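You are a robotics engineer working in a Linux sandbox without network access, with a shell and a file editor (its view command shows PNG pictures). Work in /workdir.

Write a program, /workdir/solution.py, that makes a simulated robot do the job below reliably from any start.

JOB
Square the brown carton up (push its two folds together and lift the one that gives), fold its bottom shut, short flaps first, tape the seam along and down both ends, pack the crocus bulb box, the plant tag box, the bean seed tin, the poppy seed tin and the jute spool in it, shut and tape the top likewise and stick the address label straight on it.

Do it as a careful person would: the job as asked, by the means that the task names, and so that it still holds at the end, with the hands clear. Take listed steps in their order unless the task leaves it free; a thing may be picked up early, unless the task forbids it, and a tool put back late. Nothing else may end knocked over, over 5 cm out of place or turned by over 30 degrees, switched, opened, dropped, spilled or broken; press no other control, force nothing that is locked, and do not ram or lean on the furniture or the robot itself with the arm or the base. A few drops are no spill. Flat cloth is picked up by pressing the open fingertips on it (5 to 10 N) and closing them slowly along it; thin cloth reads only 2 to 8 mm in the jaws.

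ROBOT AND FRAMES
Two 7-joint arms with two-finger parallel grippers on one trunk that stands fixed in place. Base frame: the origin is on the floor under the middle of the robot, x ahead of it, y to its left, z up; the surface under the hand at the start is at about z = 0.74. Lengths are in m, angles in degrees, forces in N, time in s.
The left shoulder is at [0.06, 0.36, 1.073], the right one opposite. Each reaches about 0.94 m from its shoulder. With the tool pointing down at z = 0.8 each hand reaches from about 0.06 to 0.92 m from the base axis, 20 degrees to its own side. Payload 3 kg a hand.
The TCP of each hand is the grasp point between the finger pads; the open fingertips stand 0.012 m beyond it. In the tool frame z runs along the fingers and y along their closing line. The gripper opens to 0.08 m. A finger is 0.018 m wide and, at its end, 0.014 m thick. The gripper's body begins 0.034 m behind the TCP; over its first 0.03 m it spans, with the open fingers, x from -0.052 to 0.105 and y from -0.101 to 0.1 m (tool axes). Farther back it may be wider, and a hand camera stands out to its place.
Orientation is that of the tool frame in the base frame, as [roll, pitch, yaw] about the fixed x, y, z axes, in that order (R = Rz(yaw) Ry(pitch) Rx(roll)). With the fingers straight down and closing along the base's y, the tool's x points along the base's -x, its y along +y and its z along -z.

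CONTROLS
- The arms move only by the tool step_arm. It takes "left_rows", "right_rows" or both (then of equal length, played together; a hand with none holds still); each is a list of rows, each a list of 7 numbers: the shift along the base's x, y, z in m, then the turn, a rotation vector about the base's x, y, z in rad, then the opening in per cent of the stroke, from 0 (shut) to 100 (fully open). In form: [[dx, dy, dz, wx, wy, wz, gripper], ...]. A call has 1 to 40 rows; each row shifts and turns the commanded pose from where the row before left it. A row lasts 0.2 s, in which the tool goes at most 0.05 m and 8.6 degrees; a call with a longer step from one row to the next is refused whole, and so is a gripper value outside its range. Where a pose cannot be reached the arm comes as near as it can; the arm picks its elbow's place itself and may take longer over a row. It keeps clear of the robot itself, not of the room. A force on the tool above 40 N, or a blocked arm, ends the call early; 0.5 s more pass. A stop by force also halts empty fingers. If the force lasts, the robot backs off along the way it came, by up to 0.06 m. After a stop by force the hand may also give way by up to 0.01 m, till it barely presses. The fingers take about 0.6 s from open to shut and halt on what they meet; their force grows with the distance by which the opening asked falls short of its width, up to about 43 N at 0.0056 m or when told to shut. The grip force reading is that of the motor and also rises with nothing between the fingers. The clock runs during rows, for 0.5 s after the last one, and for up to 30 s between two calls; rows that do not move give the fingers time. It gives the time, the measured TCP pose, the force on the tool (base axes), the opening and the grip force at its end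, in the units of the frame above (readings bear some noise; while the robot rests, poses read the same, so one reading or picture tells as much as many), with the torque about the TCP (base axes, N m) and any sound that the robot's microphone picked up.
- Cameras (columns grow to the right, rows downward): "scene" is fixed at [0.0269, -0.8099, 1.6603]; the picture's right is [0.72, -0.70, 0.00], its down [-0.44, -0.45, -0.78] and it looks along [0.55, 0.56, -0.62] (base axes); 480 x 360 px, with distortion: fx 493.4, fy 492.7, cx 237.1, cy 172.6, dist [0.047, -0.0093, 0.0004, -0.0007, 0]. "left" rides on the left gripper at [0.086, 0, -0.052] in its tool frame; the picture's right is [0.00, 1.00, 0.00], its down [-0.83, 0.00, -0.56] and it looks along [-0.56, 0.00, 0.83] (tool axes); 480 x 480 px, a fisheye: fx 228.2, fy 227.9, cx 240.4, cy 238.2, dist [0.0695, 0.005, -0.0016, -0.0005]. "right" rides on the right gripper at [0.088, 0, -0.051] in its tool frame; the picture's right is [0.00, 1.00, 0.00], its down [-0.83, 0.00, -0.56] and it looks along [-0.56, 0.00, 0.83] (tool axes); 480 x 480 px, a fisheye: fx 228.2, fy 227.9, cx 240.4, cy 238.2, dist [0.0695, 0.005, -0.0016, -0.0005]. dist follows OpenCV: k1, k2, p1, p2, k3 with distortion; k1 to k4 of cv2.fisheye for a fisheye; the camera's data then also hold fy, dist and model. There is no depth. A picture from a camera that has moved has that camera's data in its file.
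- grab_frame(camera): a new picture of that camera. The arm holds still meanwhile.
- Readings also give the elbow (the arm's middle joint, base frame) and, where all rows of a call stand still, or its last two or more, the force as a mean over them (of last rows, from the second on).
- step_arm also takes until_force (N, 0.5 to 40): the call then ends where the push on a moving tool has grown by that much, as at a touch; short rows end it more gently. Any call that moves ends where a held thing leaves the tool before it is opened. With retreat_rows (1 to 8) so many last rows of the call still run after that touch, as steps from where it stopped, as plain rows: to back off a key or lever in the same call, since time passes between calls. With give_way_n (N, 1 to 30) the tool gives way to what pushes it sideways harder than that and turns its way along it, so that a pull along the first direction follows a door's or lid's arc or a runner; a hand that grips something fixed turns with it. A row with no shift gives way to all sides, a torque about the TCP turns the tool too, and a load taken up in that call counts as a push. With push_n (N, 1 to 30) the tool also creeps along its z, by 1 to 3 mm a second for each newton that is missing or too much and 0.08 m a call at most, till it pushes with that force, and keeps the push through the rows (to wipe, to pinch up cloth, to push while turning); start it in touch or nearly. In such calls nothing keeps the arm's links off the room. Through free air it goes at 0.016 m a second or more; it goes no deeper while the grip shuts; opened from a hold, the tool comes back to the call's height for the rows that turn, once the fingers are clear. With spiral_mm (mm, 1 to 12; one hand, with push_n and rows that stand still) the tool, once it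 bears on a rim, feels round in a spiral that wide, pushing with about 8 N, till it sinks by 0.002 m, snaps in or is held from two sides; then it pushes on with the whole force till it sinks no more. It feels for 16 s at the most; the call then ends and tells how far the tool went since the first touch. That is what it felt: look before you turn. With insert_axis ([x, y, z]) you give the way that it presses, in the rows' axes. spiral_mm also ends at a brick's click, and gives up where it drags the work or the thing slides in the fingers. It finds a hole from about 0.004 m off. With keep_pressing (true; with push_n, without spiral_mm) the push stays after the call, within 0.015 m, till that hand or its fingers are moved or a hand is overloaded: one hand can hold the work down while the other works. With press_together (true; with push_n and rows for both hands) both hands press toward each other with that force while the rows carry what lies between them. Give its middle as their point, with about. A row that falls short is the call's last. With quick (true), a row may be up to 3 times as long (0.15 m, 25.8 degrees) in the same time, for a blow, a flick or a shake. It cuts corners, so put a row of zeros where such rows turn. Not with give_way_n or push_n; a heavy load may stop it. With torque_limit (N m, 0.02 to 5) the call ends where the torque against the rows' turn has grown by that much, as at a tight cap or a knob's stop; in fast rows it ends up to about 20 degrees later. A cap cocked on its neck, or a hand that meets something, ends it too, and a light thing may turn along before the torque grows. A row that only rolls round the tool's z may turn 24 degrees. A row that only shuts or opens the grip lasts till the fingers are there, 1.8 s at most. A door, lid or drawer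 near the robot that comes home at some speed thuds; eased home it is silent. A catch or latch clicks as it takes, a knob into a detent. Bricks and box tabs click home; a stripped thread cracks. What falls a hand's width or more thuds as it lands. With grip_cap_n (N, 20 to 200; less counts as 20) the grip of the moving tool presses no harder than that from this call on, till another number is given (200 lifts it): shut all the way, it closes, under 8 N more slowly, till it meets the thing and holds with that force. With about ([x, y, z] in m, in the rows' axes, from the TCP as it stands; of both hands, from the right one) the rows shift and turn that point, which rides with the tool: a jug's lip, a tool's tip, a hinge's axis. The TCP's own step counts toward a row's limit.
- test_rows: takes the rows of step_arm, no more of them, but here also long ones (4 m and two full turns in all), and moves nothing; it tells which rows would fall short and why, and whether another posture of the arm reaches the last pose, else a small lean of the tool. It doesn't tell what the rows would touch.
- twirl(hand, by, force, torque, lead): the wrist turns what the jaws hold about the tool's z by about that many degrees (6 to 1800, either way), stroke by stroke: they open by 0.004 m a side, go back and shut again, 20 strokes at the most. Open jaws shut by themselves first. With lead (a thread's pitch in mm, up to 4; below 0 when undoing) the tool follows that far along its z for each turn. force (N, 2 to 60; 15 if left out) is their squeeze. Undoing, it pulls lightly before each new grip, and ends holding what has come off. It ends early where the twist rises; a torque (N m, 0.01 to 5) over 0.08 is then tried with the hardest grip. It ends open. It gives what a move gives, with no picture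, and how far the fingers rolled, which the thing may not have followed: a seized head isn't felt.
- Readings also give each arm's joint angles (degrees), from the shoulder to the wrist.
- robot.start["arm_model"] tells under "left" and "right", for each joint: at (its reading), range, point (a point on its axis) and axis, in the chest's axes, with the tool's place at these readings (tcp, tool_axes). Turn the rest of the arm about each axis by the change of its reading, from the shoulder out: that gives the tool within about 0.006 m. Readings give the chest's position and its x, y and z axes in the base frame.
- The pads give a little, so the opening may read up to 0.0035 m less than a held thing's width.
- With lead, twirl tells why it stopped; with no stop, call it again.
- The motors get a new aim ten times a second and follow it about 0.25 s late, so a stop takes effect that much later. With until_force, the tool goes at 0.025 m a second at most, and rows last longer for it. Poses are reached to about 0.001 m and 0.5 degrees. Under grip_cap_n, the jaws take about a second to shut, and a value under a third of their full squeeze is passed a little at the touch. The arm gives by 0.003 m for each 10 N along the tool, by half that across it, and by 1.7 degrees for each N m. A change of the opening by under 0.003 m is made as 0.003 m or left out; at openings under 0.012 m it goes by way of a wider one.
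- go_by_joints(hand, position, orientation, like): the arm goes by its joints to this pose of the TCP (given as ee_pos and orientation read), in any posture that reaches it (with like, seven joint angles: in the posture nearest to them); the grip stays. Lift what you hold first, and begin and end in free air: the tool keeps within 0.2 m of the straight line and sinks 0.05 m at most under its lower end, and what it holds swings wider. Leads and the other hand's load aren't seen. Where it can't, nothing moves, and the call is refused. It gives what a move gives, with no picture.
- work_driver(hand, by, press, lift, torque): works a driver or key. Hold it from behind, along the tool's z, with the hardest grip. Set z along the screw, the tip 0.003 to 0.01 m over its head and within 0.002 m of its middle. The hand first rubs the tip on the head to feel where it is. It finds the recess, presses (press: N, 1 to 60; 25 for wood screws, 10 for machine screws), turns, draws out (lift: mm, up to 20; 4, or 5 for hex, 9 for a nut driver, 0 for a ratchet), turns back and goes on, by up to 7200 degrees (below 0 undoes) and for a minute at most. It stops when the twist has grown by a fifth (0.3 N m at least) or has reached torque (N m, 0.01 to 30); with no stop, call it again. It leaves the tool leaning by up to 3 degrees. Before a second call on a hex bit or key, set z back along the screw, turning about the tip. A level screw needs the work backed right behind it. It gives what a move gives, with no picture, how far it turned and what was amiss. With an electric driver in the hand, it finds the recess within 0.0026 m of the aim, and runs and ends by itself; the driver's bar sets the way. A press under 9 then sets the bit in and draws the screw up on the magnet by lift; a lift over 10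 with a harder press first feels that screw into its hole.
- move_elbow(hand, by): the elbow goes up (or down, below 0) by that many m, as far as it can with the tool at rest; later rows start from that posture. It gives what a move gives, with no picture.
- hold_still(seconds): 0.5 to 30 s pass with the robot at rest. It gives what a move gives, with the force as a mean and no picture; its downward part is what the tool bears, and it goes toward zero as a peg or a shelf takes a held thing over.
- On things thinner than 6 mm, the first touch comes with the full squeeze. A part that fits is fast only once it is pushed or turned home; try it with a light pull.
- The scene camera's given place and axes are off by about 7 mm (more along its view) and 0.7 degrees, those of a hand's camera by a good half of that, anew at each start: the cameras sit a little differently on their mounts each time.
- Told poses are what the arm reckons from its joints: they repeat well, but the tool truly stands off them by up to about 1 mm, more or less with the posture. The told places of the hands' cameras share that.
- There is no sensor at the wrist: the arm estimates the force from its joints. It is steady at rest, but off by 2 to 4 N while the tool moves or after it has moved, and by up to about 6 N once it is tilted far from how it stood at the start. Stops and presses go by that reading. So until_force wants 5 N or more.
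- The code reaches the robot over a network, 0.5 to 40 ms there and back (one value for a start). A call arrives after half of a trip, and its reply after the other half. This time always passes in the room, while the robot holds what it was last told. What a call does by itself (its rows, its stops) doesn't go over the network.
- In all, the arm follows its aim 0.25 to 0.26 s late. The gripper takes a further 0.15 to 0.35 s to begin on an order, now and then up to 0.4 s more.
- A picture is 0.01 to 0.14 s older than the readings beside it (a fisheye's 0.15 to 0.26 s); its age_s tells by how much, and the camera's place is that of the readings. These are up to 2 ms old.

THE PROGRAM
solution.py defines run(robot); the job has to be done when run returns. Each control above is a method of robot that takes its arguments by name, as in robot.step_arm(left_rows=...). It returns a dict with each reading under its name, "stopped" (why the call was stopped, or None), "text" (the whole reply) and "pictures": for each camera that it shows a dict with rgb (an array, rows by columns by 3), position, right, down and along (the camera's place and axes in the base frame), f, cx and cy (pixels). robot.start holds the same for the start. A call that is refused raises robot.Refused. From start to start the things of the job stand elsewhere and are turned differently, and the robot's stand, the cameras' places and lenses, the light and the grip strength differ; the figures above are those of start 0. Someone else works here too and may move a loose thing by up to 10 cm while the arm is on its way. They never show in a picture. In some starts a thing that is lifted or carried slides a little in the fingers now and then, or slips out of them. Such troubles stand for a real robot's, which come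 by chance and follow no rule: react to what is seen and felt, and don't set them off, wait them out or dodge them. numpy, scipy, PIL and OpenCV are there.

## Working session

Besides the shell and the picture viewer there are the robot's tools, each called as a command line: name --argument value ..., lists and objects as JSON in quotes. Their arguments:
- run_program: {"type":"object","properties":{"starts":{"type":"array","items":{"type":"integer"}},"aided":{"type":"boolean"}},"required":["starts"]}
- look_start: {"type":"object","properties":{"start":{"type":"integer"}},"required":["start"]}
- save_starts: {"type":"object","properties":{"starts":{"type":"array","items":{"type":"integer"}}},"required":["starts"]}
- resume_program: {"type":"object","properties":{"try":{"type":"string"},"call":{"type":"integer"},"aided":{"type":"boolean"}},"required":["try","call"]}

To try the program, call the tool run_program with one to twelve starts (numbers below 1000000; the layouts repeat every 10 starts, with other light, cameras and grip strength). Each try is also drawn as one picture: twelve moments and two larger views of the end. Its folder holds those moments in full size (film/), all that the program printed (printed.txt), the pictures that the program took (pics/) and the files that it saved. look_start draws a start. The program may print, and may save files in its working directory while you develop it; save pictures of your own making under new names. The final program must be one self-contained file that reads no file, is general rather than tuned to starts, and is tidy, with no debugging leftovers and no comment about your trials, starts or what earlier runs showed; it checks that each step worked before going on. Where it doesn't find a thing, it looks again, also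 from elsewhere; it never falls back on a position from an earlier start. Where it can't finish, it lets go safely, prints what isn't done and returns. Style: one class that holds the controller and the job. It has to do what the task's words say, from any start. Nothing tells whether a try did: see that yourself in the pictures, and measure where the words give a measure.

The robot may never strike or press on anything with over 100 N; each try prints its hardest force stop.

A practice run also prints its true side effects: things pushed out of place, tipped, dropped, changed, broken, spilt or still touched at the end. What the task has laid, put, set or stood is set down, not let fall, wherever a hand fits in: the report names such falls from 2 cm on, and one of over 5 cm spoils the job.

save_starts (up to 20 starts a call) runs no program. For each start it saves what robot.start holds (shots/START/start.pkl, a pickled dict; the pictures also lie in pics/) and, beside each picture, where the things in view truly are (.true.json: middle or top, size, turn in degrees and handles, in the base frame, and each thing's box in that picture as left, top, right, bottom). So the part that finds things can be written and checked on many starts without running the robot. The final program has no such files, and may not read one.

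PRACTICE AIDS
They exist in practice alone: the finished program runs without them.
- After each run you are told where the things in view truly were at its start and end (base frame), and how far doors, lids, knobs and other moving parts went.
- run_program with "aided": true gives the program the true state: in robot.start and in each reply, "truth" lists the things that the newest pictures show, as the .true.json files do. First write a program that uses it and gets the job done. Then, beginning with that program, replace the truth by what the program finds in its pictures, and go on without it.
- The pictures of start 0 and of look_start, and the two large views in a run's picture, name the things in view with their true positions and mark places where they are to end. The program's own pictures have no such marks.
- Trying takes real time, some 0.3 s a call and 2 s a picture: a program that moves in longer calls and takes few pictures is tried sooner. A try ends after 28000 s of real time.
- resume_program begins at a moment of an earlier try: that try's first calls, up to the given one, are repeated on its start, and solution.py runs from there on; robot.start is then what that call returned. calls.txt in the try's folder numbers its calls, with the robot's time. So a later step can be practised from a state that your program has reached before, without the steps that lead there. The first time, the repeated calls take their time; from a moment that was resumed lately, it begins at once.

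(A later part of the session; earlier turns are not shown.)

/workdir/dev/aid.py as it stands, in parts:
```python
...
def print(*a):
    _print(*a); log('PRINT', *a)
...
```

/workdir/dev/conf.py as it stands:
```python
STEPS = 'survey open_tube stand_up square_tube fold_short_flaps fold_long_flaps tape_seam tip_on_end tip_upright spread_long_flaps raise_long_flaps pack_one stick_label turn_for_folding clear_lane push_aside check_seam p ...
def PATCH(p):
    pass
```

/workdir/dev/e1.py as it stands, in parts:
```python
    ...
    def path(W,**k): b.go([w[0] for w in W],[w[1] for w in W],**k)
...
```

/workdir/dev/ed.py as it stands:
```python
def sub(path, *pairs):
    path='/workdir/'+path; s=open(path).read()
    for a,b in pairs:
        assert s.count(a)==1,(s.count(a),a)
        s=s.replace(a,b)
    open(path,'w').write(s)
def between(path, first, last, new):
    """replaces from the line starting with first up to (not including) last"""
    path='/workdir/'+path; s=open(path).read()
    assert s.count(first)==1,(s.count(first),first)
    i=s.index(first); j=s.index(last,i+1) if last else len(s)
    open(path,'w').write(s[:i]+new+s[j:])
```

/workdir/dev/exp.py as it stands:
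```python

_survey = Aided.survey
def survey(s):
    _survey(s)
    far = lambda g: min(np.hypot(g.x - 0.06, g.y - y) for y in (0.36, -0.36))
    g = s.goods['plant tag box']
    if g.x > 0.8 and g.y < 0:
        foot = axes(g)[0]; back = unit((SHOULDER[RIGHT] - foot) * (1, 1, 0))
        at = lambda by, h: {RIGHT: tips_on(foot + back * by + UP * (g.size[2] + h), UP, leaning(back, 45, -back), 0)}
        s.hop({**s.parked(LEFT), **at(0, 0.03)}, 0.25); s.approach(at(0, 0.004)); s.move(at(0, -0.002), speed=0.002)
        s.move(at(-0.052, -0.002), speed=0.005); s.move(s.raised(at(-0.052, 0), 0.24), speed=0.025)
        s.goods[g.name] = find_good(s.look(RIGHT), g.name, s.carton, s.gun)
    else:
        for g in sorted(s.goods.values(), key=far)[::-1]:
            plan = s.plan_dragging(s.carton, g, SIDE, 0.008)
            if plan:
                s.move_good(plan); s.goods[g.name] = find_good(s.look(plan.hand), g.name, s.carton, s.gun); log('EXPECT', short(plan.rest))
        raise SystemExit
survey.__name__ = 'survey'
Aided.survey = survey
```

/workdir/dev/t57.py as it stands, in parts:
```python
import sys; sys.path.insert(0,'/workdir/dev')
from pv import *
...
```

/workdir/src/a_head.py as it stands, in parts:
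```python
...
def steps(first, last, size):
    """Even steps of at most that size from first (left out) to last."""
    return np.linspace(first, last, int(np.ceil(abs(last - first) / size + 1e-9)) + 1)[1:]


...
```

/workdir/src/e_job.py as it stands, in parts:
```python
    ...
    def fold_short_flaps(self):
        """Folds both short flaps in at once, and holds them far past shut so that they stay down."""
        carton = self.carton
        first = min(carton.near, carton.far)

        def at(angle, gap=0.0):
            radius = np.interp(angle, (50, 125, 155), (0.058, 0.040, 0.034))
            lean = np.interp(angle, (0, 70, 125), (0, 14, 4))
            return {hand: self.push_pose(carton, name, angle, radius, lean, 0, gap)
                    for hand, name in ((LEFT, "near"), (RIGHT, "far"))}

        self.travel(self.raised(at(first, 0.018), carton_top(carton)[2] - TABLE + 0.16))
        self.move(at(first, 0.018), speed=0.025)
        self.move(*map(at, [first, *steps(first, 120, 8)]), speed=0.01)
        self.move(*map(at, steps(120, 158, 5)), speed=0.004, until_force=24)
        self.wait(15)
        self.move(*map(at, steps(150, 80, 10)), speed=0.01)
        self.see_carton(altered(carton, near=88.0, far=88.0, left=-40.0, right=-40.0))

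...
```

View /workdir/v/a1.png

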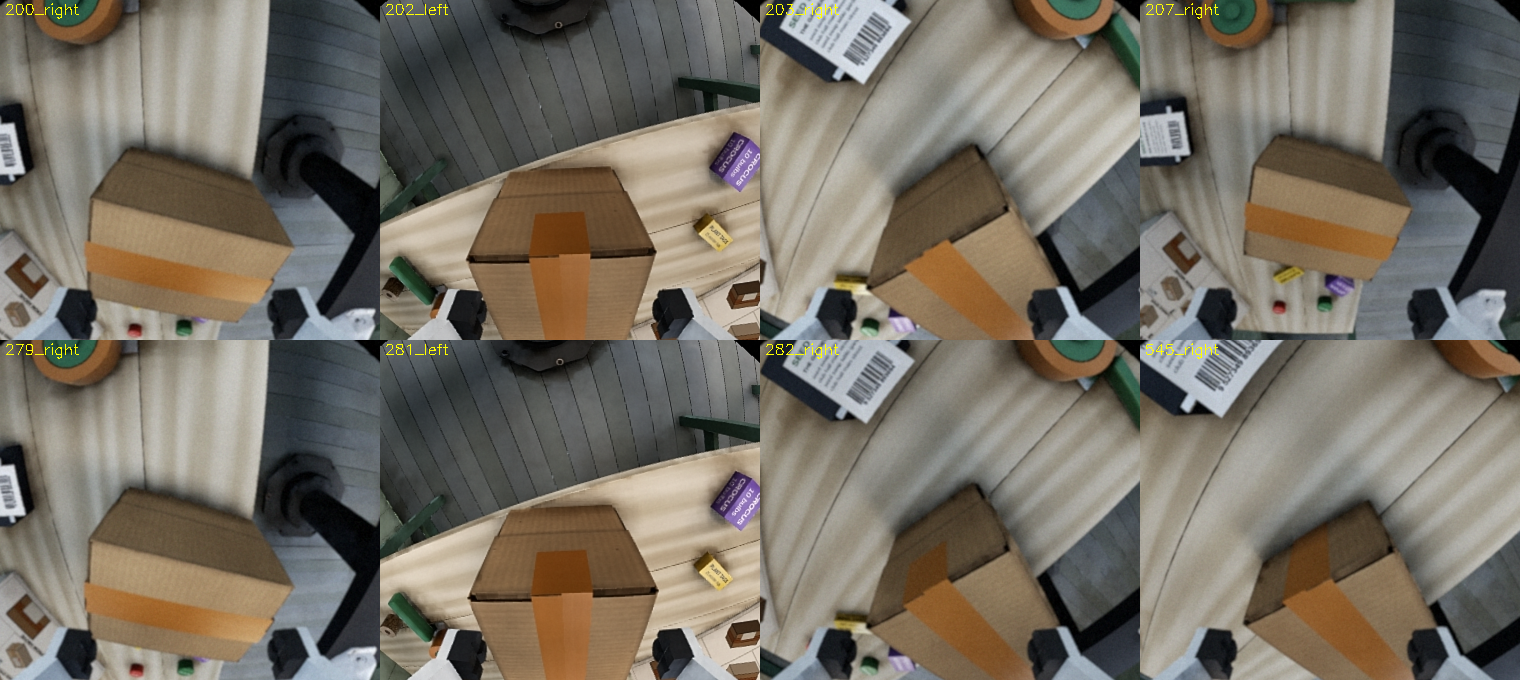

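View /workdir/v/m.png

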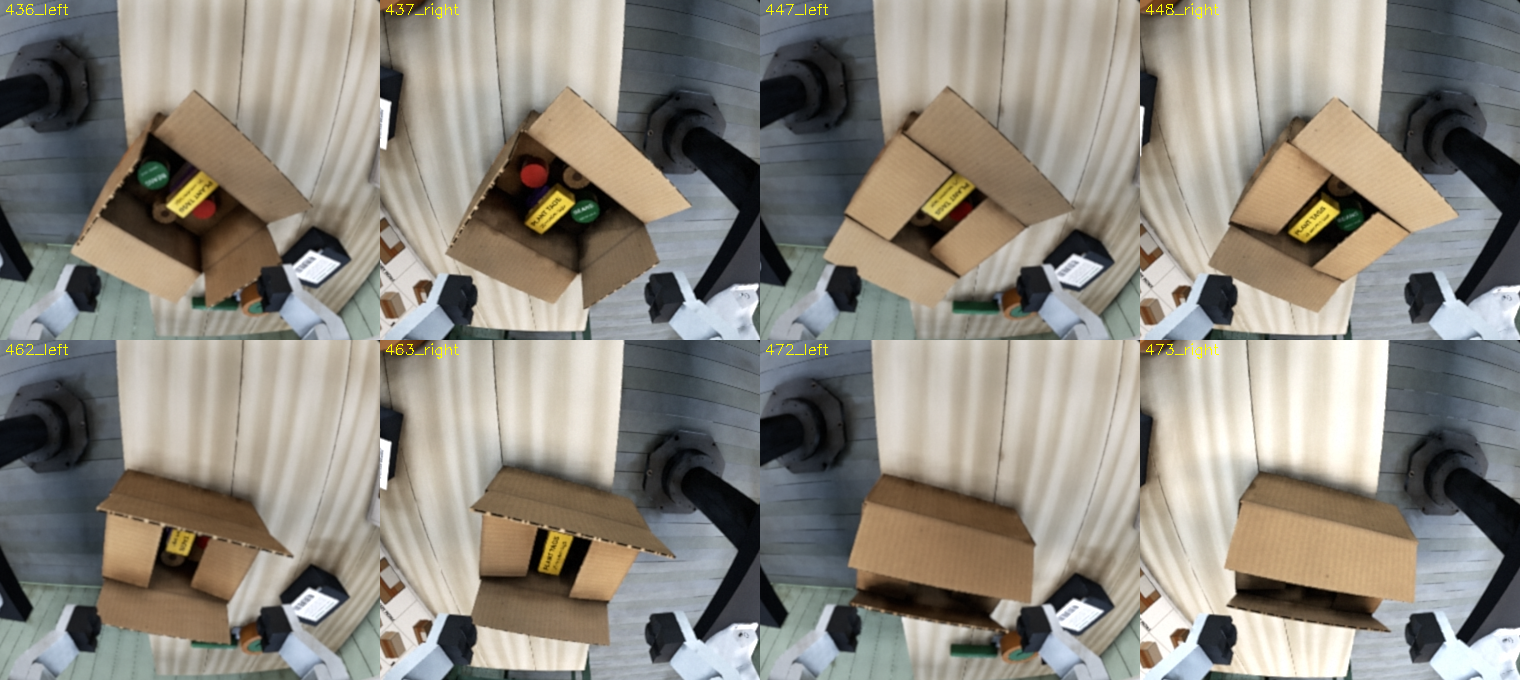

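```bash
cd /workdir; ls runs/105_start68 ; python3 - <<'E'
import glob,re
for d in sorted(glob.glob('/workdir/runs/09[0-2]*')+glob.glob('/workdir/runs/10[34]*')+glob.glob('/workdir/runs/086*')):
    try: L=[l for l in open(d+'/log.txt') if l.startswith(('SEE','STEP'))]
    except: continue
    out=[]
    for i,l in enumerate(L):
        if l.startswith('STEP fold_short') and i+1<len(L):
            m=re.search(r'f\[([^\]]*)\] m\S+ err (\S+)',L[i+1])
            if m:
                f=[int(x) for x in m[1].split(',')]; e=[int(x) for x in m[2].split(',')][4:]
                out.append('%d/%d'%(f[1]-e[1],f[3]-e[3]))
    print(d[14:].replace('_start',':'),' '.join(out),end=' | ')
E
```

```text
calls.txt
film
film.png
pics
printed.txt
solution.py
086:30 88/91 89/85 | 086:31 89/92 89/85 | 086:32 90/91 89/85 | 086:33 89/92 89/85 | 086:34 88/93 89/85 | 086:35 89/92 74/83 | 086:36 88/93 89/85 | 086:37 87/92 89/85 | 086:38 90/90 85/89 | 086:39 91/91 89/85 | 090:40 89/92 89/85 | 090:41 93/94 89/85 | 090:42 90/91 89/85 | 090:43 88/92 89/85 | 090:44 89/91 89/85 | 090:45 88/94 89/85 | 090:46 88/92 89/85 | 090:47 89/92 89/85 | 090:48 88/92 85/89 | 090:49 89/93 89/85 | 091:37  | 092:0  | 092:5  | 092:9  | 103:100 88/91 89/85 | 103:200 88/93 89/85 | 103:232 89/92 89/85 | 103:239 88/93 89/85 | 103:259 88/94 89/85 | 103:272 89/93 89/85 | 103:291 89/92 89/85 | 103:294 89/91 89/85 | 103:332 88/93 89/85 | 103:344 87/92 89/85 | 103:358 87/92 89/85 | 103:57 88/92 | 104:291 89/92 89/85 | 104:57 88/92 89/85 | 104:60 89/92 89/85 | 104:61 88/92 89/85 | 104:62 92/94 89/85 | 104:63 88/93 89/85 | 
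```

```bash
cd /workdir; grep -n hold_still runs/105_start68/calls.txt | cut -d: -f2 | tr '\n' ';'; echo; sed -n 405,432p runs/105_start68/calls.txt | tr '\n' ';'; echo; grep -n hold_still runs/105_start69/calls.txt | cut -d: -f2 | tr '\n' ';'; echo;  sed -n 318,345p runs/105_start69/calls.txt | tr '\n' ';'; echo; cat dev/mk.py; sed -n 1,200p dev/aid.py | cut -c1-220
```

```text
35 72.4 s hold_still;56 141.8 s hold_still;60 157.2 s hold_still;75 198.2 s hold_still;87 228.8 s hold_still;100 259.1 s hold_still;398 848.2 s hold_still;408 878.4 s hold_still;421 910.2 s hold_still;
405 861.8 s step_arm;406 863.2 s step_arm;407 867.9 s step_arm;408 878.4 s hold_still;409 879.5 s step_arm;410 882.0 s step_arm;411 882.7 s step_arm;412 884.7 s step_arm;413 885.8 s step_arm;414 887.0 s step_arm;415 889.7 s step_arm;416 889.7 s grab_frame;417 889.8 s grab_frame;418 893.0 s step_arm;419 895.3 s step_arm;420 897.7 s step_arm;421 910.2 s hold_still;422 912.1 s step_arm;423 913.2 s step_arm;424 915.3 s step_arm;425 915.4 s grab_frame;426 915.4 s grab_frame;427 918.8 s step_arm;428 922.0 s step_arm;429 926.1 s step_arm;430 926.1 s grab_frame;431 927.5 s step_arm;432 927.5 s grab_frame;
23 49.1 s hold_still;44 118.9 s hold_still;48 134.1 s hold_still;63 174.6 s hold_still;75 206.3 s hold_still;88 236.7 s hold_still;298 647.5 s hold_still;322 711.6 s hold_still;337 747.5 s hold_still;
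318 693.9 s step_arm;319 696.2 s step_arm;320 697.4 s step_arm;321 701.1 s step_arm;322 711.6 s hold_still;323 712.8 s step_arm;324 714.6 s step_arm;325 715.3 s step_arm;326 716.5 s step_arm;327 717.8 s step_arm;328 718.9 s step_arm;329 720.2 s step_arm;330 723.8 s go_by_joints;331 727.0 s step_arm;332 727.0 s grab_frame;333 727.0 s grab_frame;334 730.3 s step_arm;335 732.6 s step_arm;336 734.9 s step_arm;337 747.5 s hold_still;338 749.3 s step_arm;339 750.5 s step_arm;340 752.6 s step_arm;341 752.6 s grab_frame;342 752.7 s grab_frame;343 756.0 s step_arm;344 759.2 s step_arm;345 762.7 s step_arm;
"""mk.py [final | RUN CALL]: builds solution.py"""
import sys, glob, base64, os
os.chdir('/workdir')
src = ''.join(open(f).read() for f in sorted(glob.glob('src/*.py')))
if sys.argv[1:] != ['final']:
    state, call = None, 0
    if len(sys.argv) > 2:
        call = int(sys.argv[2]); state = base64.b64encode(open(glob.glob('runs/%s*/state_%03d.pkl' % (sys.argv[1], call))[0], 'rb').read())
    src += '\nRESUME, RESUME_CALL = %r, %d\n' % (state, call) + open('dev/conf.py').read() + open('dev/aid.py').read()
    src += 'STOP = %r\n' % os.environ.get('STOP')
    if os.environ.get('EXP'): src += open('dev/exp.py').read()
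open('solution.py', 'w').write(src)
compile(src, 'solution.py', 'exec')


# ======================================================================= development hooks
import builtins, pickle, base64, sys, traceback, time, json
np.set_printoptions(precision=4, suppress=True, linewidth=200)
_print = builtins.print
def log(*a):
    with open('log.txt', 'a') as f: _print(*a, file=f)
def print(*a):
    _print(*a); log('PRINT', *a)
def short(t):
    if t is None: return 'None'
    return ' '.join('%s=%s' % (k, ('%.4f' % v if k in 'xy' else '%.1f' % v) if isinstance(v, float) else v) for k, v in vars(t).items() if k not in ('size',))

class Spy:
    def __init__(s, robot, n):
        s.r = robot; s.start = robot.start; s.Refused = robot.Refused; s.n = n; s.T = {}; s.fresh = {}; s.pics = {}
        s.note(robot.start)
    def note(s, o):
        for e in o.get('truth') or []:
            k = e['name'].replace('brown carton ', ''); s.T[k] = e; s.fresh[k] = e
    def __getattr__(s, name):
        f = getattr(s.r, name)
        def call(**k):
            o = f(**k); s.n += 1
            st = [x.name for x in traceback.extract_stack()[:-1] if x.name not in ('move', 'travel', 'hop', 'grip', 'wait', 'unwind', '<listcomp>', 'call')]
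            fr = [x for x in traceback.extract_stack()[:-1] if x.name not in ('move', 'travel', 'hop', 'grip', 'wait', 'unwind', '<listcomp>', 'call')][-1]
            if name == 'grab_frame':
                s.note(o); s.pics.update(o['pictures']); return o
            s.fresh = {}
            extra = [l for l in o['text'].split('\n') if l and not any(l.startswith(x) for x in ('time', 'left_', 'right_', 'chest', 'left joints', 'right joints', 'stops so far'))]
            hs = [h for h in SIDE if h + '_rows' in k or k.get('hand') == h]
            log('  %d %s:%d t%.0f' % (s.n, fr.name, fr.lineno, o['time']), ' | '.join('%s %s F%s w%.1f/%.0f j%s' % (h[0], np.round(np.array(o[h + '_ee_pos']) * 1000).astype(int).tolist(), np.round(o[h + '_contact_force']
            return o
        return call

def truth_carton(F, guess):
    wall = dict(right='front', left='back', far='left' if guess.taped else 'right', near='right' if guess.taped else 'left')
    end = 'top' if guess.taped else 'bottom'
    c = altered(guess)
    for n in FLAPS:
        e = F.get('%s %s flap' % (wall[n], end))
        if e: setattr(c, n, float(e['now']))
    sh = [F[k]['now'] for k in ('left wall', 'right wall') if k in F] + [180 - F[k]['now'] for k in ('back wall',) if k in F]
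    if sh: c.shear = float(180 - sh[0] if c.taped else sh[0])
    obs = []
    for i, n in enumerate(hinges(c)):
        for j, k in enumerate(('brown carton' if wall[n] == 'front' else wall[n] + ' wall', '%s %s flap' % (wall[n], end))):
            if k in F: obs.append((3 * i + j, np.array(F[k]['centre'])))
    if len(obs) < 2: return None, None
    def res(v):
        P = carton_parts(altered(c, x=v[0], y=v[1], yaw=v[2]))
        return np.concatenate([P[i].mean(0) - p for i, p in obs])
    r = least_squares(res, [c.x, c.y, c.yaw], x_scale=[0.01, 0.01, 5])
    return altered(c, x=float(r.x[0]), y=float(r.x[1]), yaw=float(r.x[2])), np.abs(r.fun).max()

def truth_gun(e):
    h = e['handles'][0]; a = float(e['yaw'])
    return SimpleNamespace(x=h[0] + 0.062 * cosd(a), y=h[1] + 0.062 * sind(a), yaw=a)
def truth_label(e):
    return SimpleNamespace(x=e['centre'][0], y=e['centre'][1], yaw=float(wrap(e['yaw'] + 90, 180)))

def diff(c, t, keys=('x', 'y', 'yaw')):
    if t is None: return 'no truth'
    return 'err ' + ','.join('%.0f' % ((getattr(c, k) - getattr(t, k)) * 1000 if k in 'xy' else wrap(getattr(c, k) - getattr(t, k), 180)) for k in keys)
def brief(c):
    return '(%.3f,%.3f,%.0f)' % (c.x, c.y, c.yaw) + (' %s%s sh%.0f f%s' % (c.stance[:2], 'T' * c.taped, c.shear, [round(getattr(c, k)) for k in FLAPS]) if hasattr(c, 'shear') else '') + ' m%.2f' % getattr(c, 'match', 0)
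P = None
def spied(name, report):
    f = globals()[name]
    def g(*a, **k):
        t0 = time.process_time(); r = f(*a, **k)
        try: line = report(r, *a, **k)
        except Exception as e: line = 'report failed %r' % e
        if line: log('SEE', P.robot.n, name[5:] if name.startswith('find') else name, line, '%.0fs' % (time.process_time() - t0))
        return r
    globals()[name] = g
def rep_carton(r, views, guess=None, doubted=False):
    if not r: return 'NONE'
    t, e = truth_carton(P.robot.fresh, r)
    return brief(r) + ' ' + diff(r, t, ('x', 'y', 'yaw', 'shear', *FLAPS)) + (' RES %.3f' % e if e and e > 0.006 else '') + ' DOUBT' * doubted
def rep_thing(key, conv):
    def rep(r, views, *a, **k):
        n = key or a[0]; e = P.robot.fresh.get(n)
        if not r: return n + ' NONE' + (' truth %s tilt %.0f' % (np.round(e['centre'], 3), e['tilt']) if e else '')
        return '%s %s %s%s' % (n[:6] * (not key), brief(r), diff(r, e and conv(e), ('x', 'y', 'yaw')[:2 + (getattr(r, 'axis', 0) != 2)]), ' TILT %.0f' % e['tilt'] if e and e['tilt'] > 20 else '') + ' FLIPPED' * getattr(r
    return rep
spied('find_carton', rep_carton); spied('find_blank', rep_carton)
spied('calibration', lambda r, *a: rep_carton(r[1], None) + ' %s' % [np.round(m * np.repeat([1000, 57.3], 3), 1).tolist() for m in r[0].values()])
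spied('find_good', rep_thing(None, lambda e: SimpleNamespace(x=e['centre'][0], y=e['centre'][1], yaw=e['yaw'])))
spied('find_gun', rep_thing('green tape gun', truth_gun)); spied('find_feeder', rep_thing('address label', truth_label))
spied('fitted', lambda r, views, kind, model, guesses, slack, *a: slack == 0.012 and len(views) == 1 and '%s m%.2f d%.0f' % (kind[:6], r.match, 1000 * apart(r, guesses[0])))
for _n in ('find_packed', 'find_table_edge', 'gun_in_hand', 'tape_shares', 'label_on_carton'): spied(_n, lambda r, *a: str(np.round(r, 3) if r is not None and not hasattr(r, 'spot') else r and r.spot))

class Aided(Packer):
    def look(s, *hands):
        views = Packer.look(s, *hands); st = traceback.extract_stack()
        kind = next(x.name for x in st[::-1] if x.name in STEPS + ['see_carton', 'see_tape', 'see_near', 'look_out', 'reach_for_gun', 'run'])
        for v in views:
            pic = s.robot.pics[v.hand]
            with open('see_%03d_%s_%s.pkl' % (s.robot.n, kind, v.hand), 'wb') as f:
                pickle.dump(dict(hand=v.hand, mount=s.mounts[v.hand], pic={**pic, 'rgb': cv2.imencode('.png', np.ascontiguousarray(pic['rgb']))[1].tobytes()}, fresh=s.robot.fresh, carton=s.carton), f)
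        return views
    def recover(s):
        s.robot.grab_frame(camera='scene'); Packer.recover(s)
    def move_good(s, plan):
        log('GOOD', plan.good.name, plan.hand, plan.spot, round(getattr(plan, 'cost', 99))); Packer.move_good(s, plan)

def checkpointed(name):
    f = getattr(Aided, name)
    def g(s, *a, **k):
        if not getattr(s, '_depth', 0):
            state = {k: v for k, v in vars(s).items() if k not in ('robot', 'reply')}
            with open('state_%03d.pkl' % s.robot.n, 'wb') as fh: pickle.dump(state, fh)
            log('STEP', name, 'call', s.robot.n)
            if name == STOP: raise SystemExit
        s._depth = getattr(s, '_depth', 0) + 1
        try: return f(s, *a, **k)
        except Exception as e:
            if s._depth == 1: log('MISHAP', str(e)[:90], [(x.name, x.lineno) for x in traceback.extract_tb(e.__traceback__) if x.name not in ('g', 'move', 'travel', 'hop')])
            raise
        finally: s._depth -= 1
    g.__name__ = name; g.__doc__ = f.__doc__
    setattr(Aided, name, g)
for _n in STEPS: checkpointed(_n)

def run(robot):
    global P
    P = p = Aided(Spy(robot, RESUME_CALL))
    if RESUME: vars(p).update(pickle.loads(base64.b64decode(RESUME)))
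    if RESUME: PATCH(p)
    try: p.work()
    except BaseException as e:
        log('EXC', ''.join(traceback.format_exception(e)[-4:]))
        for c in ('scene', 'left', 'right'): p.robot.grab_frame(camera=c)
    log('END', p.robot.n)
```

```bash
cd /workdir; cat > solution.py <<'E'
import numpy as np
def show(robot):
    T={}
    for c in ('left','right','scene'):
        o=robot.grab_frame(camera=c)
        for e in o.get('truth') or []: T[e['name']]=e
    for k,e in T.items():
        if 'top flap' in k or 'tin' in k or 'tag' in k or 'wall' in k: print(k[-16:],np.round(e['centre'],3).tolist(),e.get('now'),e.get('tilt'))
def run(robot):
    s=robot.start
    for h in ('left','right'): print(h,s[h+'_ee_pos'],s[h+'_contact_force'],s[h+'_joint angles'])
    show(robot)
    robot.step_arm(left_rows=[[0,0,.01,0,0,0,0]]*12,right_rows=[[0,0,.01,0,0,0,0]]*12)
    show(robot)
E
```

```text
(no output)
```

resume_program --try "105_start68" --call 398 --aided true

```text
start 68: the program ran to its end; ended at 851 s after 7 calls; force stops 0; side effects: none; picture: runs/106_start68/film.png
truly, at the start (base frame, m): brown carton middle [0.744, -0.077, 0.742], turned -83.0 degrees; crocus bulb box middle [0.64, 0.165, 0.76], turned 43.0 degrees; brown carton inside top [0.699, -0.083, 0.818], turned -83.0 degrees; plant tag box middle [0.777, 0.121, 0.752], turned -81.0 degrees; bean seed tin middle [0.897, 0.138, 0.756], turned 4.0 degrees; poppy seed tin middle [0.793, 0.271, 0.754], turned -57.0 degrees; jute spool middle [0.58, 0.055, 0.76], turned 91.0 degrees; address label middle [0.955, -0.297, 0.815], turned -117.0 degrees; brown carton back bottom flap middle [0.674, -0.237, 0.751], turned to 0.0 degrees (shut 90.0, open 0.0); brown carton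 right bottom flap middle [0.682, -0.271, 0.744], turned to -0.0 degrees (shut 90.0, open 0.0); brown carton front bottom flap middle [0.655, -0.088, 0.742], turned to 0.0 degrees (shut 90.0, open 0.0); brown carton left bottom flap middle [0.655, -0.053, 0.748], turned to 0.0 degrees (shut 90.0, open 0.0); brown carton back wall middle [0.762, -0.226, 0.751], turned to 178.0 degrees (shut 90.0, open 0.0); brown carton right wall middle [0.766, -0.261, 0.744], turned to 2.0 degrees (shut 90.0, open 0.0); brown carton left wall middle [0.739, -0.043, 0.748], turned to 2.0 degrees (shut 90.0, open 0.0); brown carton back top flap middle [0.85, -0.215, 0.751], turned to 0.0 degrees (shut 90.0, open 0.0)
truly, at the end (base frame, m): brown carton middle [0.609, -0.186, 0.792], turned 140.0 degrees; crocus bulb box middle [0.677, -0.104, 0.764], turned -127.0 degrees; plant tag box middle [0.672, -0.107, 0.796], turned -130.0 degrees; bean seed tin middle [0.61, -0.089, 0.763], turned -151.0 degrees; poppy seed tin middle [0.695, -0.158, 0.761], turned 171.0 degrees; jute spool middle [0.627, -0.162, 0.764], turned -3.0 degrees; address label middle [0.955, -0.297, 0.815], turned -117.0 degrees; brown carton right top flap middle [0.601, -0.078, 0.842], turned to 85.3 degrees (shut 90.0, open 0.0); brown carton left top flap middle [0.715, -0.174, 0.829], turned to 105.0 degrees (shut 90.0, open 0.0); brown carton right wall middle [0.571, -0.055, 0.792], turned to 89.1 degrees (shut 90.0, open 0.0); brown carton left wall middle [0.743, -0.197, 0.792], turned to 89.1 degrees (shut 90.0, open 0.0); brown carton front top flap middle [0.587, -0.213, 0.859], turned to -65.9 degrees (shut 90.0, open 0.0); brown carton back top flap middle [0.727, -0.039, 0.859], turned to -65.6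 degrees (shut 90.0, open 0.0); brown carton back wall middle [0.705, -0.066, 0.792], turned to 90.9 degrees (shut 90.0, open 0.0); brown carton right bottom flap middle [0.601, -0.079, 0.746], turned to 89.9 degrees (shut 90.0, open 0.0); brown carton left bottom flap middle [0.714, -0.173, 0.746], turned to 89.9 degrees (shut 90.0, open 0.0)
truly, parts that move: brown carton back bottom flap turns from 90 (shut) to 0 (open) degrees: 0 at the start, -62 to 90.4 on the way, 90.2 at the end; brown carton right bottom flap turns from 90 (shut) to 0 (open) degrees: -0 at the start, -0 to 148.4 on the way, 89.9 at the end; brown carton front bottom flap turns from 90 (shut) to 0 (open) degrees: 0 at the start, -61.4 to 90.4 on the way, 90.2 at the end; brown carton left bottom flap turns from 90 (shut) to 0 (open) degrees: 0 at the start, 0 to 149.9 on the way, 89.9 at the end; brown carton back wall turns from 90 (shut) to 0 (open) degrees: 178 at the start, 47.2 to 178 on the way, 90.9 at the end; brown carton right wall turns from 90 (shut) to 0 (open) degrees: 2 at the start, 2 to 132.8 on the way, 89.1 at the end; brown carton left wall turns from 90 (shut) to 0 (open) degrees: 2 at the start, 2 to 132.8 on the way, 89.1 at the end; brown carton back top flap turns from 90 (shut) to 0 (open) degrees: 0 at the start, -72.8 to 10.5 on the way, -65.6 at the end
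left [0.5937, -0.0769, 0.8257] [8.8, -4.7, 7.1] [29.9, 41.5, 10.5, 97.3, -11.3, 37.8, 7.1]
right [0.7301, -0.1912, 0.8211] [-2.5, 2.7, 0.2] [-16.1, 52.1, 36.8, 88.7, -32.3, 53.1, -110.6]
plant tag box [0.672, -0.107, 0.796] None 0
bean seed tin [0.61, -0.089, 0.763] None 0
poppy seed tin [0.695, -0.158, 0.762] None 179
n right top flap [0.589, -0.07, 0.809] 140.8 None
on left top flap [0.739, -0.194, 0.803] 172.0 None
carton left wall [0.743, -0.197, 0.794] 89.1 None
arton right wall [0.571, -0.054, 0.792] 89.1 None
carton back wall [0.705, -0.066, 0.793] 90.9 None
n front top flap [0.586, -0.212, 0.859] -65.9 None
on back top flap [0.727, -0.039, 0.86] -65.6 None
plant tag box [0.672, -0.107, 0.796] None 0
bean seed tin [0.61, -0.089, 0.763] None 0
poppy seed tin [0.695, -0.158, 0.761] None 180
n right top flap [0.601, -0.078, 0.842] 85.3 None
on left top flap [0.715, -0.174, 0.829] 105.0 None
arton right wall [0.571, -0.055, 0.792] 89.1 None
carton left wall [0.743, -0.197, 0.792] 89.1 None
n front top flap [0.587, -0.213, 0.859] -65.9 None
on back top flap [0.727, -0.039, 0.859] -65.6 None
carton back wall [0.705, -0.066, 0.792] 90.9 None
```

```bash
cd /workdir; sed -n 284,312p runs/105_start69/calls.txt | tr '\n' ';'; echo; cat runs/093_start59/printed.txt | cut -c1-100; cat dev/conf.py | cut -c1-200; grep -A14 "STEP fold_short" runs/103_start239/log.txt | tail -15 | cut -c1-210
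```

```text
284 606.8 s step_arm;285 609.3 s step_arm;286 610.8 s step_arm;287 613.8 s step_arm;288 615.1 s step_arm;289 616.2 s step_arm;290 617.4 s step_arm;291 619.3 s step_arm;292 619.3 s grab_frame;293 619.4 s grab_frame;294 621.9 s step_arm;295 623.4 s step_arm;296 627.9 s step_arm;297 632.0 s step_arm;298 647.5 s hold_still;299 649.9 s step_arm;300 651.0 s step_arm;301 652.1 s step_arm;302 652.9 s step_arm;303 654.0 s step_arm;304 655.3 s step_arm;305 656.4 s step_arm;306 657.6 s step_arm;307 658.9 s step_arm;308 659.6 s step_arm;309 660.8 s step_arm;310 661.9 s step_arm;311 665.4 s go_by_joints;312 668.6 s step_arm;
fold short flaps: a move ended early (out of reach)
STEPS = 'survey open_tube stand_up square_tube fold_short_flaps fold_long_flaps tape_seam tip_on_end tip_upright spread_long_flaps raise_long_flaps pack_one stick_label turn_for_folding clear_lane pus
def PATCH(p):
    pass
STEP fold_short_flaps call 291
  292 fold_short_flaps:1227 t636 l [534,-50,1005] F[0,2,2] w0.0/33 j[29,17,13,106,-5,57,4] | r [750,-226,1004] F[2,2,0] w0.0/22 j[-3,32,18,84,-10,65,-124] 
  293 fold_short_flaps:1228 t638 l [534,-50,910] F[-3,2,1] w0.0/33 j[31,25,10,110,-6,45,5] | r [750,-224,910] F[1,2,1] w0.0/21 j[-2,38,16,88,-12,55,-122] 
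  294 fold_short_flaps:1229 t642 l [586,-94,841] F[2,-2,5] w0.0/34 j[33,40,8,97,-9,37,6] | r [698,-181,838] F[-2,5,4] w0.0/21 j[-19,47,40,96,-31,52,-109] 
  295 fold_short_flaps:1230 t645 l [576,-84,833] F[6,-7,8] w0.0/33 j[37,39,4,101,-3,36,3] | r [710,-189,827] F[-8,8,7] w0.0/21 j[-18,49,38,94,-32,51,-109] 
  296 fold_short_flaps:1231 t660  
  297 fold_short_flaps:1232 t663 l [591,-97,863] F[0,1,0] w0.0/34 j[38,36,4,102,-4,30,3] | r [692,-178,862] F[2,1,0] w0.0/21 j[-22,47,43,94,-24,58,-112] 
  298 see_carton:997 t664 l [592,-97,943] F[-1,1,0] w0.0/34 j[37,29,4,101,-3,38,3] | r [693,-178,942] F[1,1,0] w0.0/22 j[-24,41,47,93,-20,66,-114] 
  299 see_carton:1000 t666 l [642,-17,1032] F[-3,0,2] w80.1/0 j[24,28,12,85,-6,67,-54] | r [643,-257,1032] F[0,2,0] w80.1/0 j[-30,13,42,112,-10,59,-73] 
SEE 301 carton (0.644,-0.136,-39) upT sh90 f[-66, 88, -56, 88] m0.71 err 2,2,-0,-0,0,-1,9,3 0s
STEP raise_long_flaps call 301
  302 guide:1177 t672 l [687,43,903] F[-2,3,0] w36.4/0 j[5,57,15,64,38,88,-35] | r [594,-322,886] F[0,1,0] w36.4/0 j[-87,76,64,143,-41,-5,-150] 
  303 approach:852 t674 l [662,13,878] F[-2,4,2] w36.4/0 j[7,56,16,71,39,82,-36] | r [620,-291,868] F[-1,0,1] w36.4/0 j[-77,76,62,138,-39,-11,-148] 
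  304 take:857 t676 l [663,13,879] F[-2,1,0] w3.2/43 j[7,56,16,70,39,82,-36] | r [620,-291,868] F[-1,1,1] w3.2/43 j[-77,76,62,138,-39,-11,-148] 
  305 guide:1184 t680 l [624,-35,908] F[0,1,5] w3.2/43 j[43,35,-7,94,-6,51,2] | r [663,-239,905] F[-2,2,-1] w3.2/44 j[-23,33,40,105,-30,60,-110] 
```

```bash
cd /workdir; python3 - <<'E'
import sys; sys.path.insert(0,'/workdir/dev')
from ed import *
sub('src/e_job.py',('''        first = min(carton.near, carton.far)

        def at(angle, gap=0.0):
            radius''','''        first, last = min(carton.near, carton.far), 150 if carton.taped else 158

        def at(angle, gap=0.0):
            radius'''),('steps(120, 158, 5)','steps(120, last, 5)'),('steps(150, 80, 10)','steps(last - 8, 80, 10)'))
E
python3 dev/mk.py
```

```text
(no output)
```

run_program --starts '[68,69,59,73]' --aided true

```text
start 68: the program ran to its end; ended at 1129 s after 543 calls; force stops 0; side effects: none; picture: runs/107_start68/film.png
truly, at the start (base frame, m): brown carton middle [0.744, -0.077, 0.742], turned -83.0 degrees; crocus bulb box middle [0.64, 0.165, 0.76], turned 43.0 degrees; brown carton inside top [0.699, -0.083, 0.818], turned -83.0 degrees; plant tag box middle [0.777, 0.121, 0.752], turned -81.0 degrees; bean seed tin middle [0.897, 0.138, 0.756], turned 4.0 degrees; poppy seed tin middle [0.793, 0.271, 0.754], turned -57.0 degrees; jute spool middle [0.58, 0.055, 0.76], turned 91.0 degrees; address label middle [0.955, -0.297, 0.815], turned -117.0 degrees; brown carton back bottom flap middle [0.674, -0.237, 0.751], turned to 0.0 degrees (shut 90.0, open 0.0); brown carton right bottom flap middle [0.682, -0.271, 0.744], turned to -0.0 degrees (shut 90.0, open 0.0); brown carton front bottom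 flap middle [0.655, -0.088, 0.742], turned to 0.0 degrees (shut 90.0, open 0.0); brown carton left bottom flap middle [0.655, -0.053, 0.748], turned to 0.0 degrees (shut 90.0, open 0.0); brown carton back wall middle [0.762, -0.226, 0.751], turned to 178.0 degrees (shut 90.0, open 0.0); brown carton right wall middle [0.766, -0.261, 0.744], turned to 2.0 degrees (shut 90.0, open 0.0); brown carton left wall middle [0.739, -0.043, 0.748], turned to 2.0 degrees (shut 90.0, open 0.0); brown carton back top flap middle [0.85, -0.215, 0.751], turned to 0.0 degrees (shut 90.0, open 0.0)
truly, at the end (base frame, m): brown carton middle [0.662, -0.094, 0.792], turned 163.0 degrees; address label middle [0.679, -0.018, 0.845], turned -108.0 degrees; brown carton front top flap middle [0.673, -0.057, 0.843], turned to 90.2 degrees (shut 90.0, open 0.0); brown carton back top flap middle [0.692, 0.018, 0.843], turned to 90.3 degrees (shut 90.0, open 0.0); brown carton right top flap middle [0.612, 0.002, 0.839], turned to 90.0 degrees (shut 90.0, open 0.0); brown carton left top flap middle [0.753, -0.042, 0.839], turned to 90.0 degrees (shut 90.0, open 0.0); brown carton back wall middle [0.703, 0.054, 0.792], turned to 91.3 degrees (shut 90.0, open 0.0); brown carton right wall middle [0.575, 0.012, 0.792], turned to 88.7 degrees (shut 90.0, open 0.0); brown carton left wall middle [0.789, -0.052, 0.792], turned to 88.7 degrees (shut 90.0, open 0.0); label feeder middle [0.978, -0.308, 0.777], turned -116.0 degrees
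truly, parts that move: brown carton back bottom flap turns from 90 (shut) to 0 (open) degrees: 0 at the start, -61.9 to 90.4 on the way, 90.1 at the end; brown carton right bottom flap turns from 90 (shut) to 0 (open) degrees: -0 at the start, -0 to 152.1 on the way, 89.7 at the end; brown carton front bottom flap turns from 90 (shut) to 0 (open) degrees: 0 at the start, -61.7 to 90.5 on the way, 90 at the end; brown carton left bottom flap turns from 90 (shut) to 0 (open) degrees: 0 at the start, 0 to 156.3 on the way, 89.9 at the end; brown carton back wall turns from 90 (shut) to 0 (open) degrees: 178 at the start, 46.6 to 178 on the way, 91.3 at the end; brown carton right wall turns from 90 (shut) to 0 (open) degrees: 2 at the start, 2 to 133.4 on the way, 88.7 at the end; brown carton left wall turns from 90 (shut) to 0 (open) degrees: 2 at the start, 2 to 133.4 on the way, 88.7 at the end; brown carton back top flap turns from 90 (shut) to 0 (open) degrees: 0 at the start, -73.2 to 90.3 on the way, 90.3 at the end
pack one: a move ended early (stopped in row 5 (left hand): the held thing left the tool; the commanded pose is now the measured one)
pack one: a move ended early (stopped in row 5 (left hand): the held thing left the tool; the commanded pose is now the measured one)
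pack one: a move ended early (stopped in row 3 (left hand): the held thing left the tool; the commanded pose is now the measured one)

start 69: the program ran to its end; ended at 914 s after 434 calls; force stops 0; side effects: none; picture: runs/107_start69/film.png
truly, at the start (base frame, m): brown carton middle [0.728, 0.07, 0.742], turned -106.0 degrees; crocus bulb box middle [0.93, 0.217, 0.76], turned 172.0 degrees; brown carton inside top [0.685, 0.082, 0.818], turned -106.0 degrees; plant tag box middle [0.613, 0.383, 0.752], turned 63.0 degrees; bean seed tin middle [0.562, 0.209, 0.756], turned 5.0 degrees; poppy seed tin middle [0.842, 0.354, 0.754], turned -168.0 degrees; jute spool middle [0.721, 0.302, 0.76], turned -94.0 degrees; address label middle [0.903, -0.228, 0.815], turned -92.0 degrees; brown carton right bottom flap middle [0.597, -0.085, 0.744], turned to -0.0 degrees (shut 90.0, open 0.0); brown carton back bottom flap middle [0.603, -0.05, 0.751], turned to 0.0 degrees (shut 90.0, open 0.0); brown carton left bottom flap middle [0.656, 0.127, 0.748], turned to 0.0 degrees (shut 90.0, open 0.0); brown carton back wall middle [0.688, -0.074, 0.751], turned to 178.0 degrees (shut 90.0, open 0.0); brown carton front bottom flap middle [0.643, 0.094, 0.742], turned to 0.0 degrees (shut 90.0, open 0.0); brown carton back top flap middle [0.774, -0.098, 0.751], turned to 0.0 degrees (shut 90.0, open 0.0); brown carton left wall middle [0.738, 0.104, 0.748], turned to 2.0 degrees (shut 90.0, open 0.0)
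truly, at the end (base frame, m): brown carton middle [0.638, -0.102, 0.792], turned 164.0 degrees; address label middle [0.657, -0.026, 0.845], turned -107.0 degrees; brown carton back top flap middle [0.669, 0.009, 0.843], turned to 90.3 degrees (shut 90.0, open 0.0); brown carton front top flap middle [0.649, -0.066, 0.843], turned to 90.2 degrees (shut 90.0, open 0.0); brown carton right top flap middle [0.589, -0.007, 0.839], turned to 90.0 degrees (shut 90.0, open 0.0); brown carton left top flap middle [0.73, -0.049, 0.839], turned to 90.0 degrees (shut 90.0, open 0.0); brown carton back wall middle [0.68, 0.046, 0.792], turned to 90.7 degrees (shut 90.0, open 0.0); brown carton right wall middle [0.552, 0.003, 0.792], turned to 89.3 degrees (shut 90.0, open 0.0); brown carton left wall middle [0.767, -0.059, 0.792], turned to 89.3 degrees (shut 90.0, open 0.0); label feeder middle [0.929, -0.228, 0.777], turned -92.0 degrees; green tape gun middle [0.802, -0.408, 0.769], turned 11.0 degrees
truly, parts that move: brown carton right bottom flap turns from 90 (shut) to 0 (open) degrees: -0 at the start, -0.1 to 145.4 on the way, 89.9 at the end; brown carton back bottom flap turns from 90 (shut) to 0 (open) degrees: 0 at the start, -61.6 to 90.4 on the way, 90 at the end; brown carton left bottom flap turns from 90 (shut) to 0 (open) degrees: 0 at the start, 0 to 151.9 on the way, 89.7 at the end; brown carton back wall turns from 90 (shut) to 0 (open) degrees: 178 at the start, 45.9 to 178 on the way, 90.7 at the end; brown carton front bottom flap turns from 90 (shut) to 0 (open) degrees: 0 at the start, -61.5 to 90.4 on the way, 90 at the end; brown carton back top flap turns from 90 (shut) to 0 (open) degrees: 0 at the start, -72.8 to 90.3 on the way, 90.3 at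 the end; brown carton left wall turns from 90 (shut) to 0 (open) degrees: 2 at the start, 2 to 134.1 on the way, 89.3 at the end; brown carton left top flap turns from 90 (shut) to 0 (open) degrees: 0 at the start, 0 to 146 on the way, 90 at the end

start 59: the program ran to its end; ended at 945 s after 441 calls; force stops 0; side effects: none; picture: runs/107_start59/film.png
truly, at the start (base frame, m): brown carton middle [0.728, 0.071, 0.742], turned -106.0 degrees; crocus bulb box middle [0.93, 0.218, 0.76], turned 172.0 degrees; brown carton inside top [0.685, 0.082, 0.818], turned -106.0 degrees; plant tag box middle [0.613, 0.383, 0.752], turned 63.0 degrees; bean seed tin middle [0.562, 0.209, 0.756], turned 5.0 degrees; poppy seed tin middle [0.842, 0.354, 0.754], turned -168.0 degrees; jute spool middle [0.721, 0.302, 0.76], turned -94.0 degrees; address label middle [0.903, -0.227, 0.815], turned -92.0 degrees; brown carton right bottom flap middle [0.597, -0.085, 0.744], turned to -0.0 degrees (shut 90.0, open 0.0); brown carton back bottom flap middle [0.603, -0.05, 0.751], turned to 0.0 degrees (shut 90.0, open 0.0); brown carton back wall middle [0.688, -0.074, 0.751], turned to 178.0 degrees (shut 90.0, open 0.0); brown carton back top flap middle [0.774, -0.098, 0.751], turned to 0.0 degrees (shut 90.0, open 0.0); brown carton front bottom flap middle [0.643, 0.094, 0.742], turned to 0.0 degrees (shut 90.0, open 0.0); brown carton left bottom flap middle [0.656, 0.127, 0.748], turned to 0.0 degrees (shut 90.0, open 0.0); brown carton left wall middle [0.738, 0.104, 0.748], turned to 2.0 degrees (shut 90.0, open 0.0)
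truly, at the end (base frame, m): brown carton middle [0.643, -0.101, 0.792], turned 164.0 degrees; address label middle [0.66, -0.024, 0.845], turned -106.0 degrees; brown carton back top flap middle [0.67, 0.011, 0.843], turned to 90.3 degrees (shut 90.0, open 0.0); brown carton front top flap middle [0.653, -0.064, 0.843], turned to 90.2 degrees (shut 90.0, open 0.0); brown carton right top flap middle [0.591, -0.006, 0.839], turned to 90.0 degrees (shut 90.0, open 0.0); brown carton left top flap middle [0.732, -0.047, 0.839], turned to 90.0 degrees (shut 90.0, open 0.0); brown carton back wall middle [0.681, 0.048, 0.792], turned to 91.4 degrees (shut 90.0, open 0.0); brown carton right wall middle [0.554, 0.004, 0.792], turned to 88.6 degrees (shut 90.0, open 0.0); brown carton left wall middle [0.769, -0.056, 0.792], turned to 88.6 degrees (shut 90.0, open 0.0); label feeder middle [0.929, -0.228, 0.777], turned -92.0 degrees; green tape gun middle [0.805, -0.406, 0.769], turned 10.0 degrees
truly, parts that move: brown carton right bottom flap turns from 90 (shut) to 0 (open) degrees: -0 at the start, -0.1 to 146.2 on the way, 89.9 at the end; brown carton back bottom flap turns from 90 (shut) to 0 (open) degrees: 0 at the start, -62.1 to 90.3 on the way, 90 at the end; brown carton back wall turns from 90 (shut) to 0 (open) degrees: 178 at the start, 47.8 to 178 on the way, 91.4 at the end; brown carton back top flap turns from 90 (shut) to 0 (open) degrees: 0 at the start, -73 to 90.3 on the way, 90.3 at the end; brown carton front bottom flap turns from 90 (shut) to 0 (open) degrees: 0 at the start, -61.7 to 90.4 on the way, 90 at the end; brown carton left bottom flap turns from 90 (shut) to 0 (open) degrees: 0 at the start, 0 to 150.6 on the way, 89.7 at the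 end; brown carton left wall turns from 90 (shut) to 0 (open) degrees: 2 at the start, 2 to 132.2 on the way, 88.6 at the end; brown carton left top flap turns from 90 (shut) to 0 (open) degrees: 0 at the start, 0 to 143.6 on the way, 90 at the end

start 73: the program ran to its end; ended at 939 s after 454 calls; force stops 1, the hardest at 40 N; side effects: none; picture: runs/107_start73/film.png
truly, at the start (base frame, m): brown carton middle [0.697, -0.069, 0.742], turned -112.0 degrees; crocus bulb box middle [0.592, 0.159, 0.76], turned -44.0 degrees; brown carton inside top [0.656, -0.053, 0.818], turned -112.0 degrees; plant tag box middle [0.734, 0.127, 0.752], turned 37.0 degrees; bean seed tin middle [0.632, 0.267, 0.756], turned -31.0 degrees; poppy seed tin middle [0.78, 0.295, 0.754], turned -22.0 degrees; jute spool middle [0.895, -0.13, 0.76], turned 25.0 degrees; address label middle [0.931, -0.277, 0.815], turned -93.0 degrees; brown carton back wall middle [0.64, -0.208, 0.751], turned to 178.0 degrees (shut 90.0, open 0.0); brown carton back top flap middle [0.723, -0.242, 0.751], turned to 0.0 degrees (shut 90.0, open 0.0); brown carton back bottom flap middle [0.558, -0.175, 0.751], turned to 0.0 degrees (shut 90.0, open 0.0); brown carton right bottom flap middle [0.548, -0.209, 0.744], turned to -0.0 degrees (shut 90.0, open 0.0); brown carton front top flap middle [0.779, -0.103, 0.742], turned to 0.0 degrees (shut 90.0, open 0.0); brown carton left wall middle [0.71, -0.037, 0.748], turned to 2.0 degrees (shut 90.0, open 0.0); brown carton front bottom flap middle [0.615, -0.036, 0.742], turned to 0.0 degrees (shut 90.0, open 0.0); brown carton left top flap middle [0.789, -0.069, 0.748], turned to 0.0 degrees (shut 90.0, open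 0.0)
truly, at the end (base frame, m): brown carton middle [0.631, -0.139, 0.792], turned 162.0 degrees; address label middle [0.654, -0.064, 0.845], turned -109.0 degrees; brown carton back top flap middle [0.667, -0.029, 0.843], turned to 90.3 degrees (shut 90.0, open 0.0); brown carton front top flap middle [0.643, -0.103, 0.843], turned to 90.2 degrees (shut 90.0, open 0.0); brown carton right top flap middle [0.585, -0.044, 0.839], turned to 90.0 degrees (shut 90.0, open 0.0); brown carton left top flap middle [0.725, -0.088, 0.839], turned to 90.0 degrees (shut 90.0, open 0.0); brown carton back wall middle [0.679, 0.007, 0.792], turned to 89.7 degrees (shut 90.0, open 0.0); brown carton left wall middle [0.762, -0.1, 0.792], turned to 90.3 degrees (shut 90.0, open 0.0); brown carton right wall middle [0.549, -0.032, 0.792], turned to 90.3 degrees (shut 90.0, open 0.0); green tape gun middle [0.741, -0.471, 0.769], turned -1.0 degrees; label feeder middle [0.957, -0.278, 0.777], turned -93.0 degrees; carton leaflet middle [1.046, 0.154, 0.873], turned -71.0 degrees
truly, parts that move: brown carton back wall turns from 90 (shut) to 0 (open) degrees: 178 at the start, 46.4 to 178 on the way, 89.7 at the end; brown carton back top flap turns from 90 (shut) to 0 (open) degrees: 0 at the start, -74.9 to 90.3 on the way, 90.3 at the end; brown carton back bottom flap turns from 90 (shut) to 0 (open) degrees: 0 at the start, -62.1 to 90.4 on the way, 90 at the end; brown carton right bottom flap turns from 90 (shut) to 0 (open) degrees: -0 at the start, -0.1 to 151.9 on the way, 89.8 at the end; brown carton front top flap turns from 90 (shut) to 0 (open) degrees: 0 at the start, -74.2 to 90.3 on the way, 90.2 at the end; brown carton left wall turns from 90 (shut)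 to 0 (open) degrees: 2 at the start, 2 to 133.6 on the way, 90.3 at the end; brown carton front bottom flap turns from 90 (shut) to 0 (open) degrees: 0 at the start, -62 to 90.5 on the way, 90 at the end; brown carton left top flap turns from 90 (shut) to 0 (open) degrees: 0 at the start, 0 to 146 on the way, 90 at the end
open tube: a move ended early (stopped in row 5 (right hand): the force on the tool passed its limit at 40 N (the readings are from after the stop); the commanded pose is now the measured one)
```

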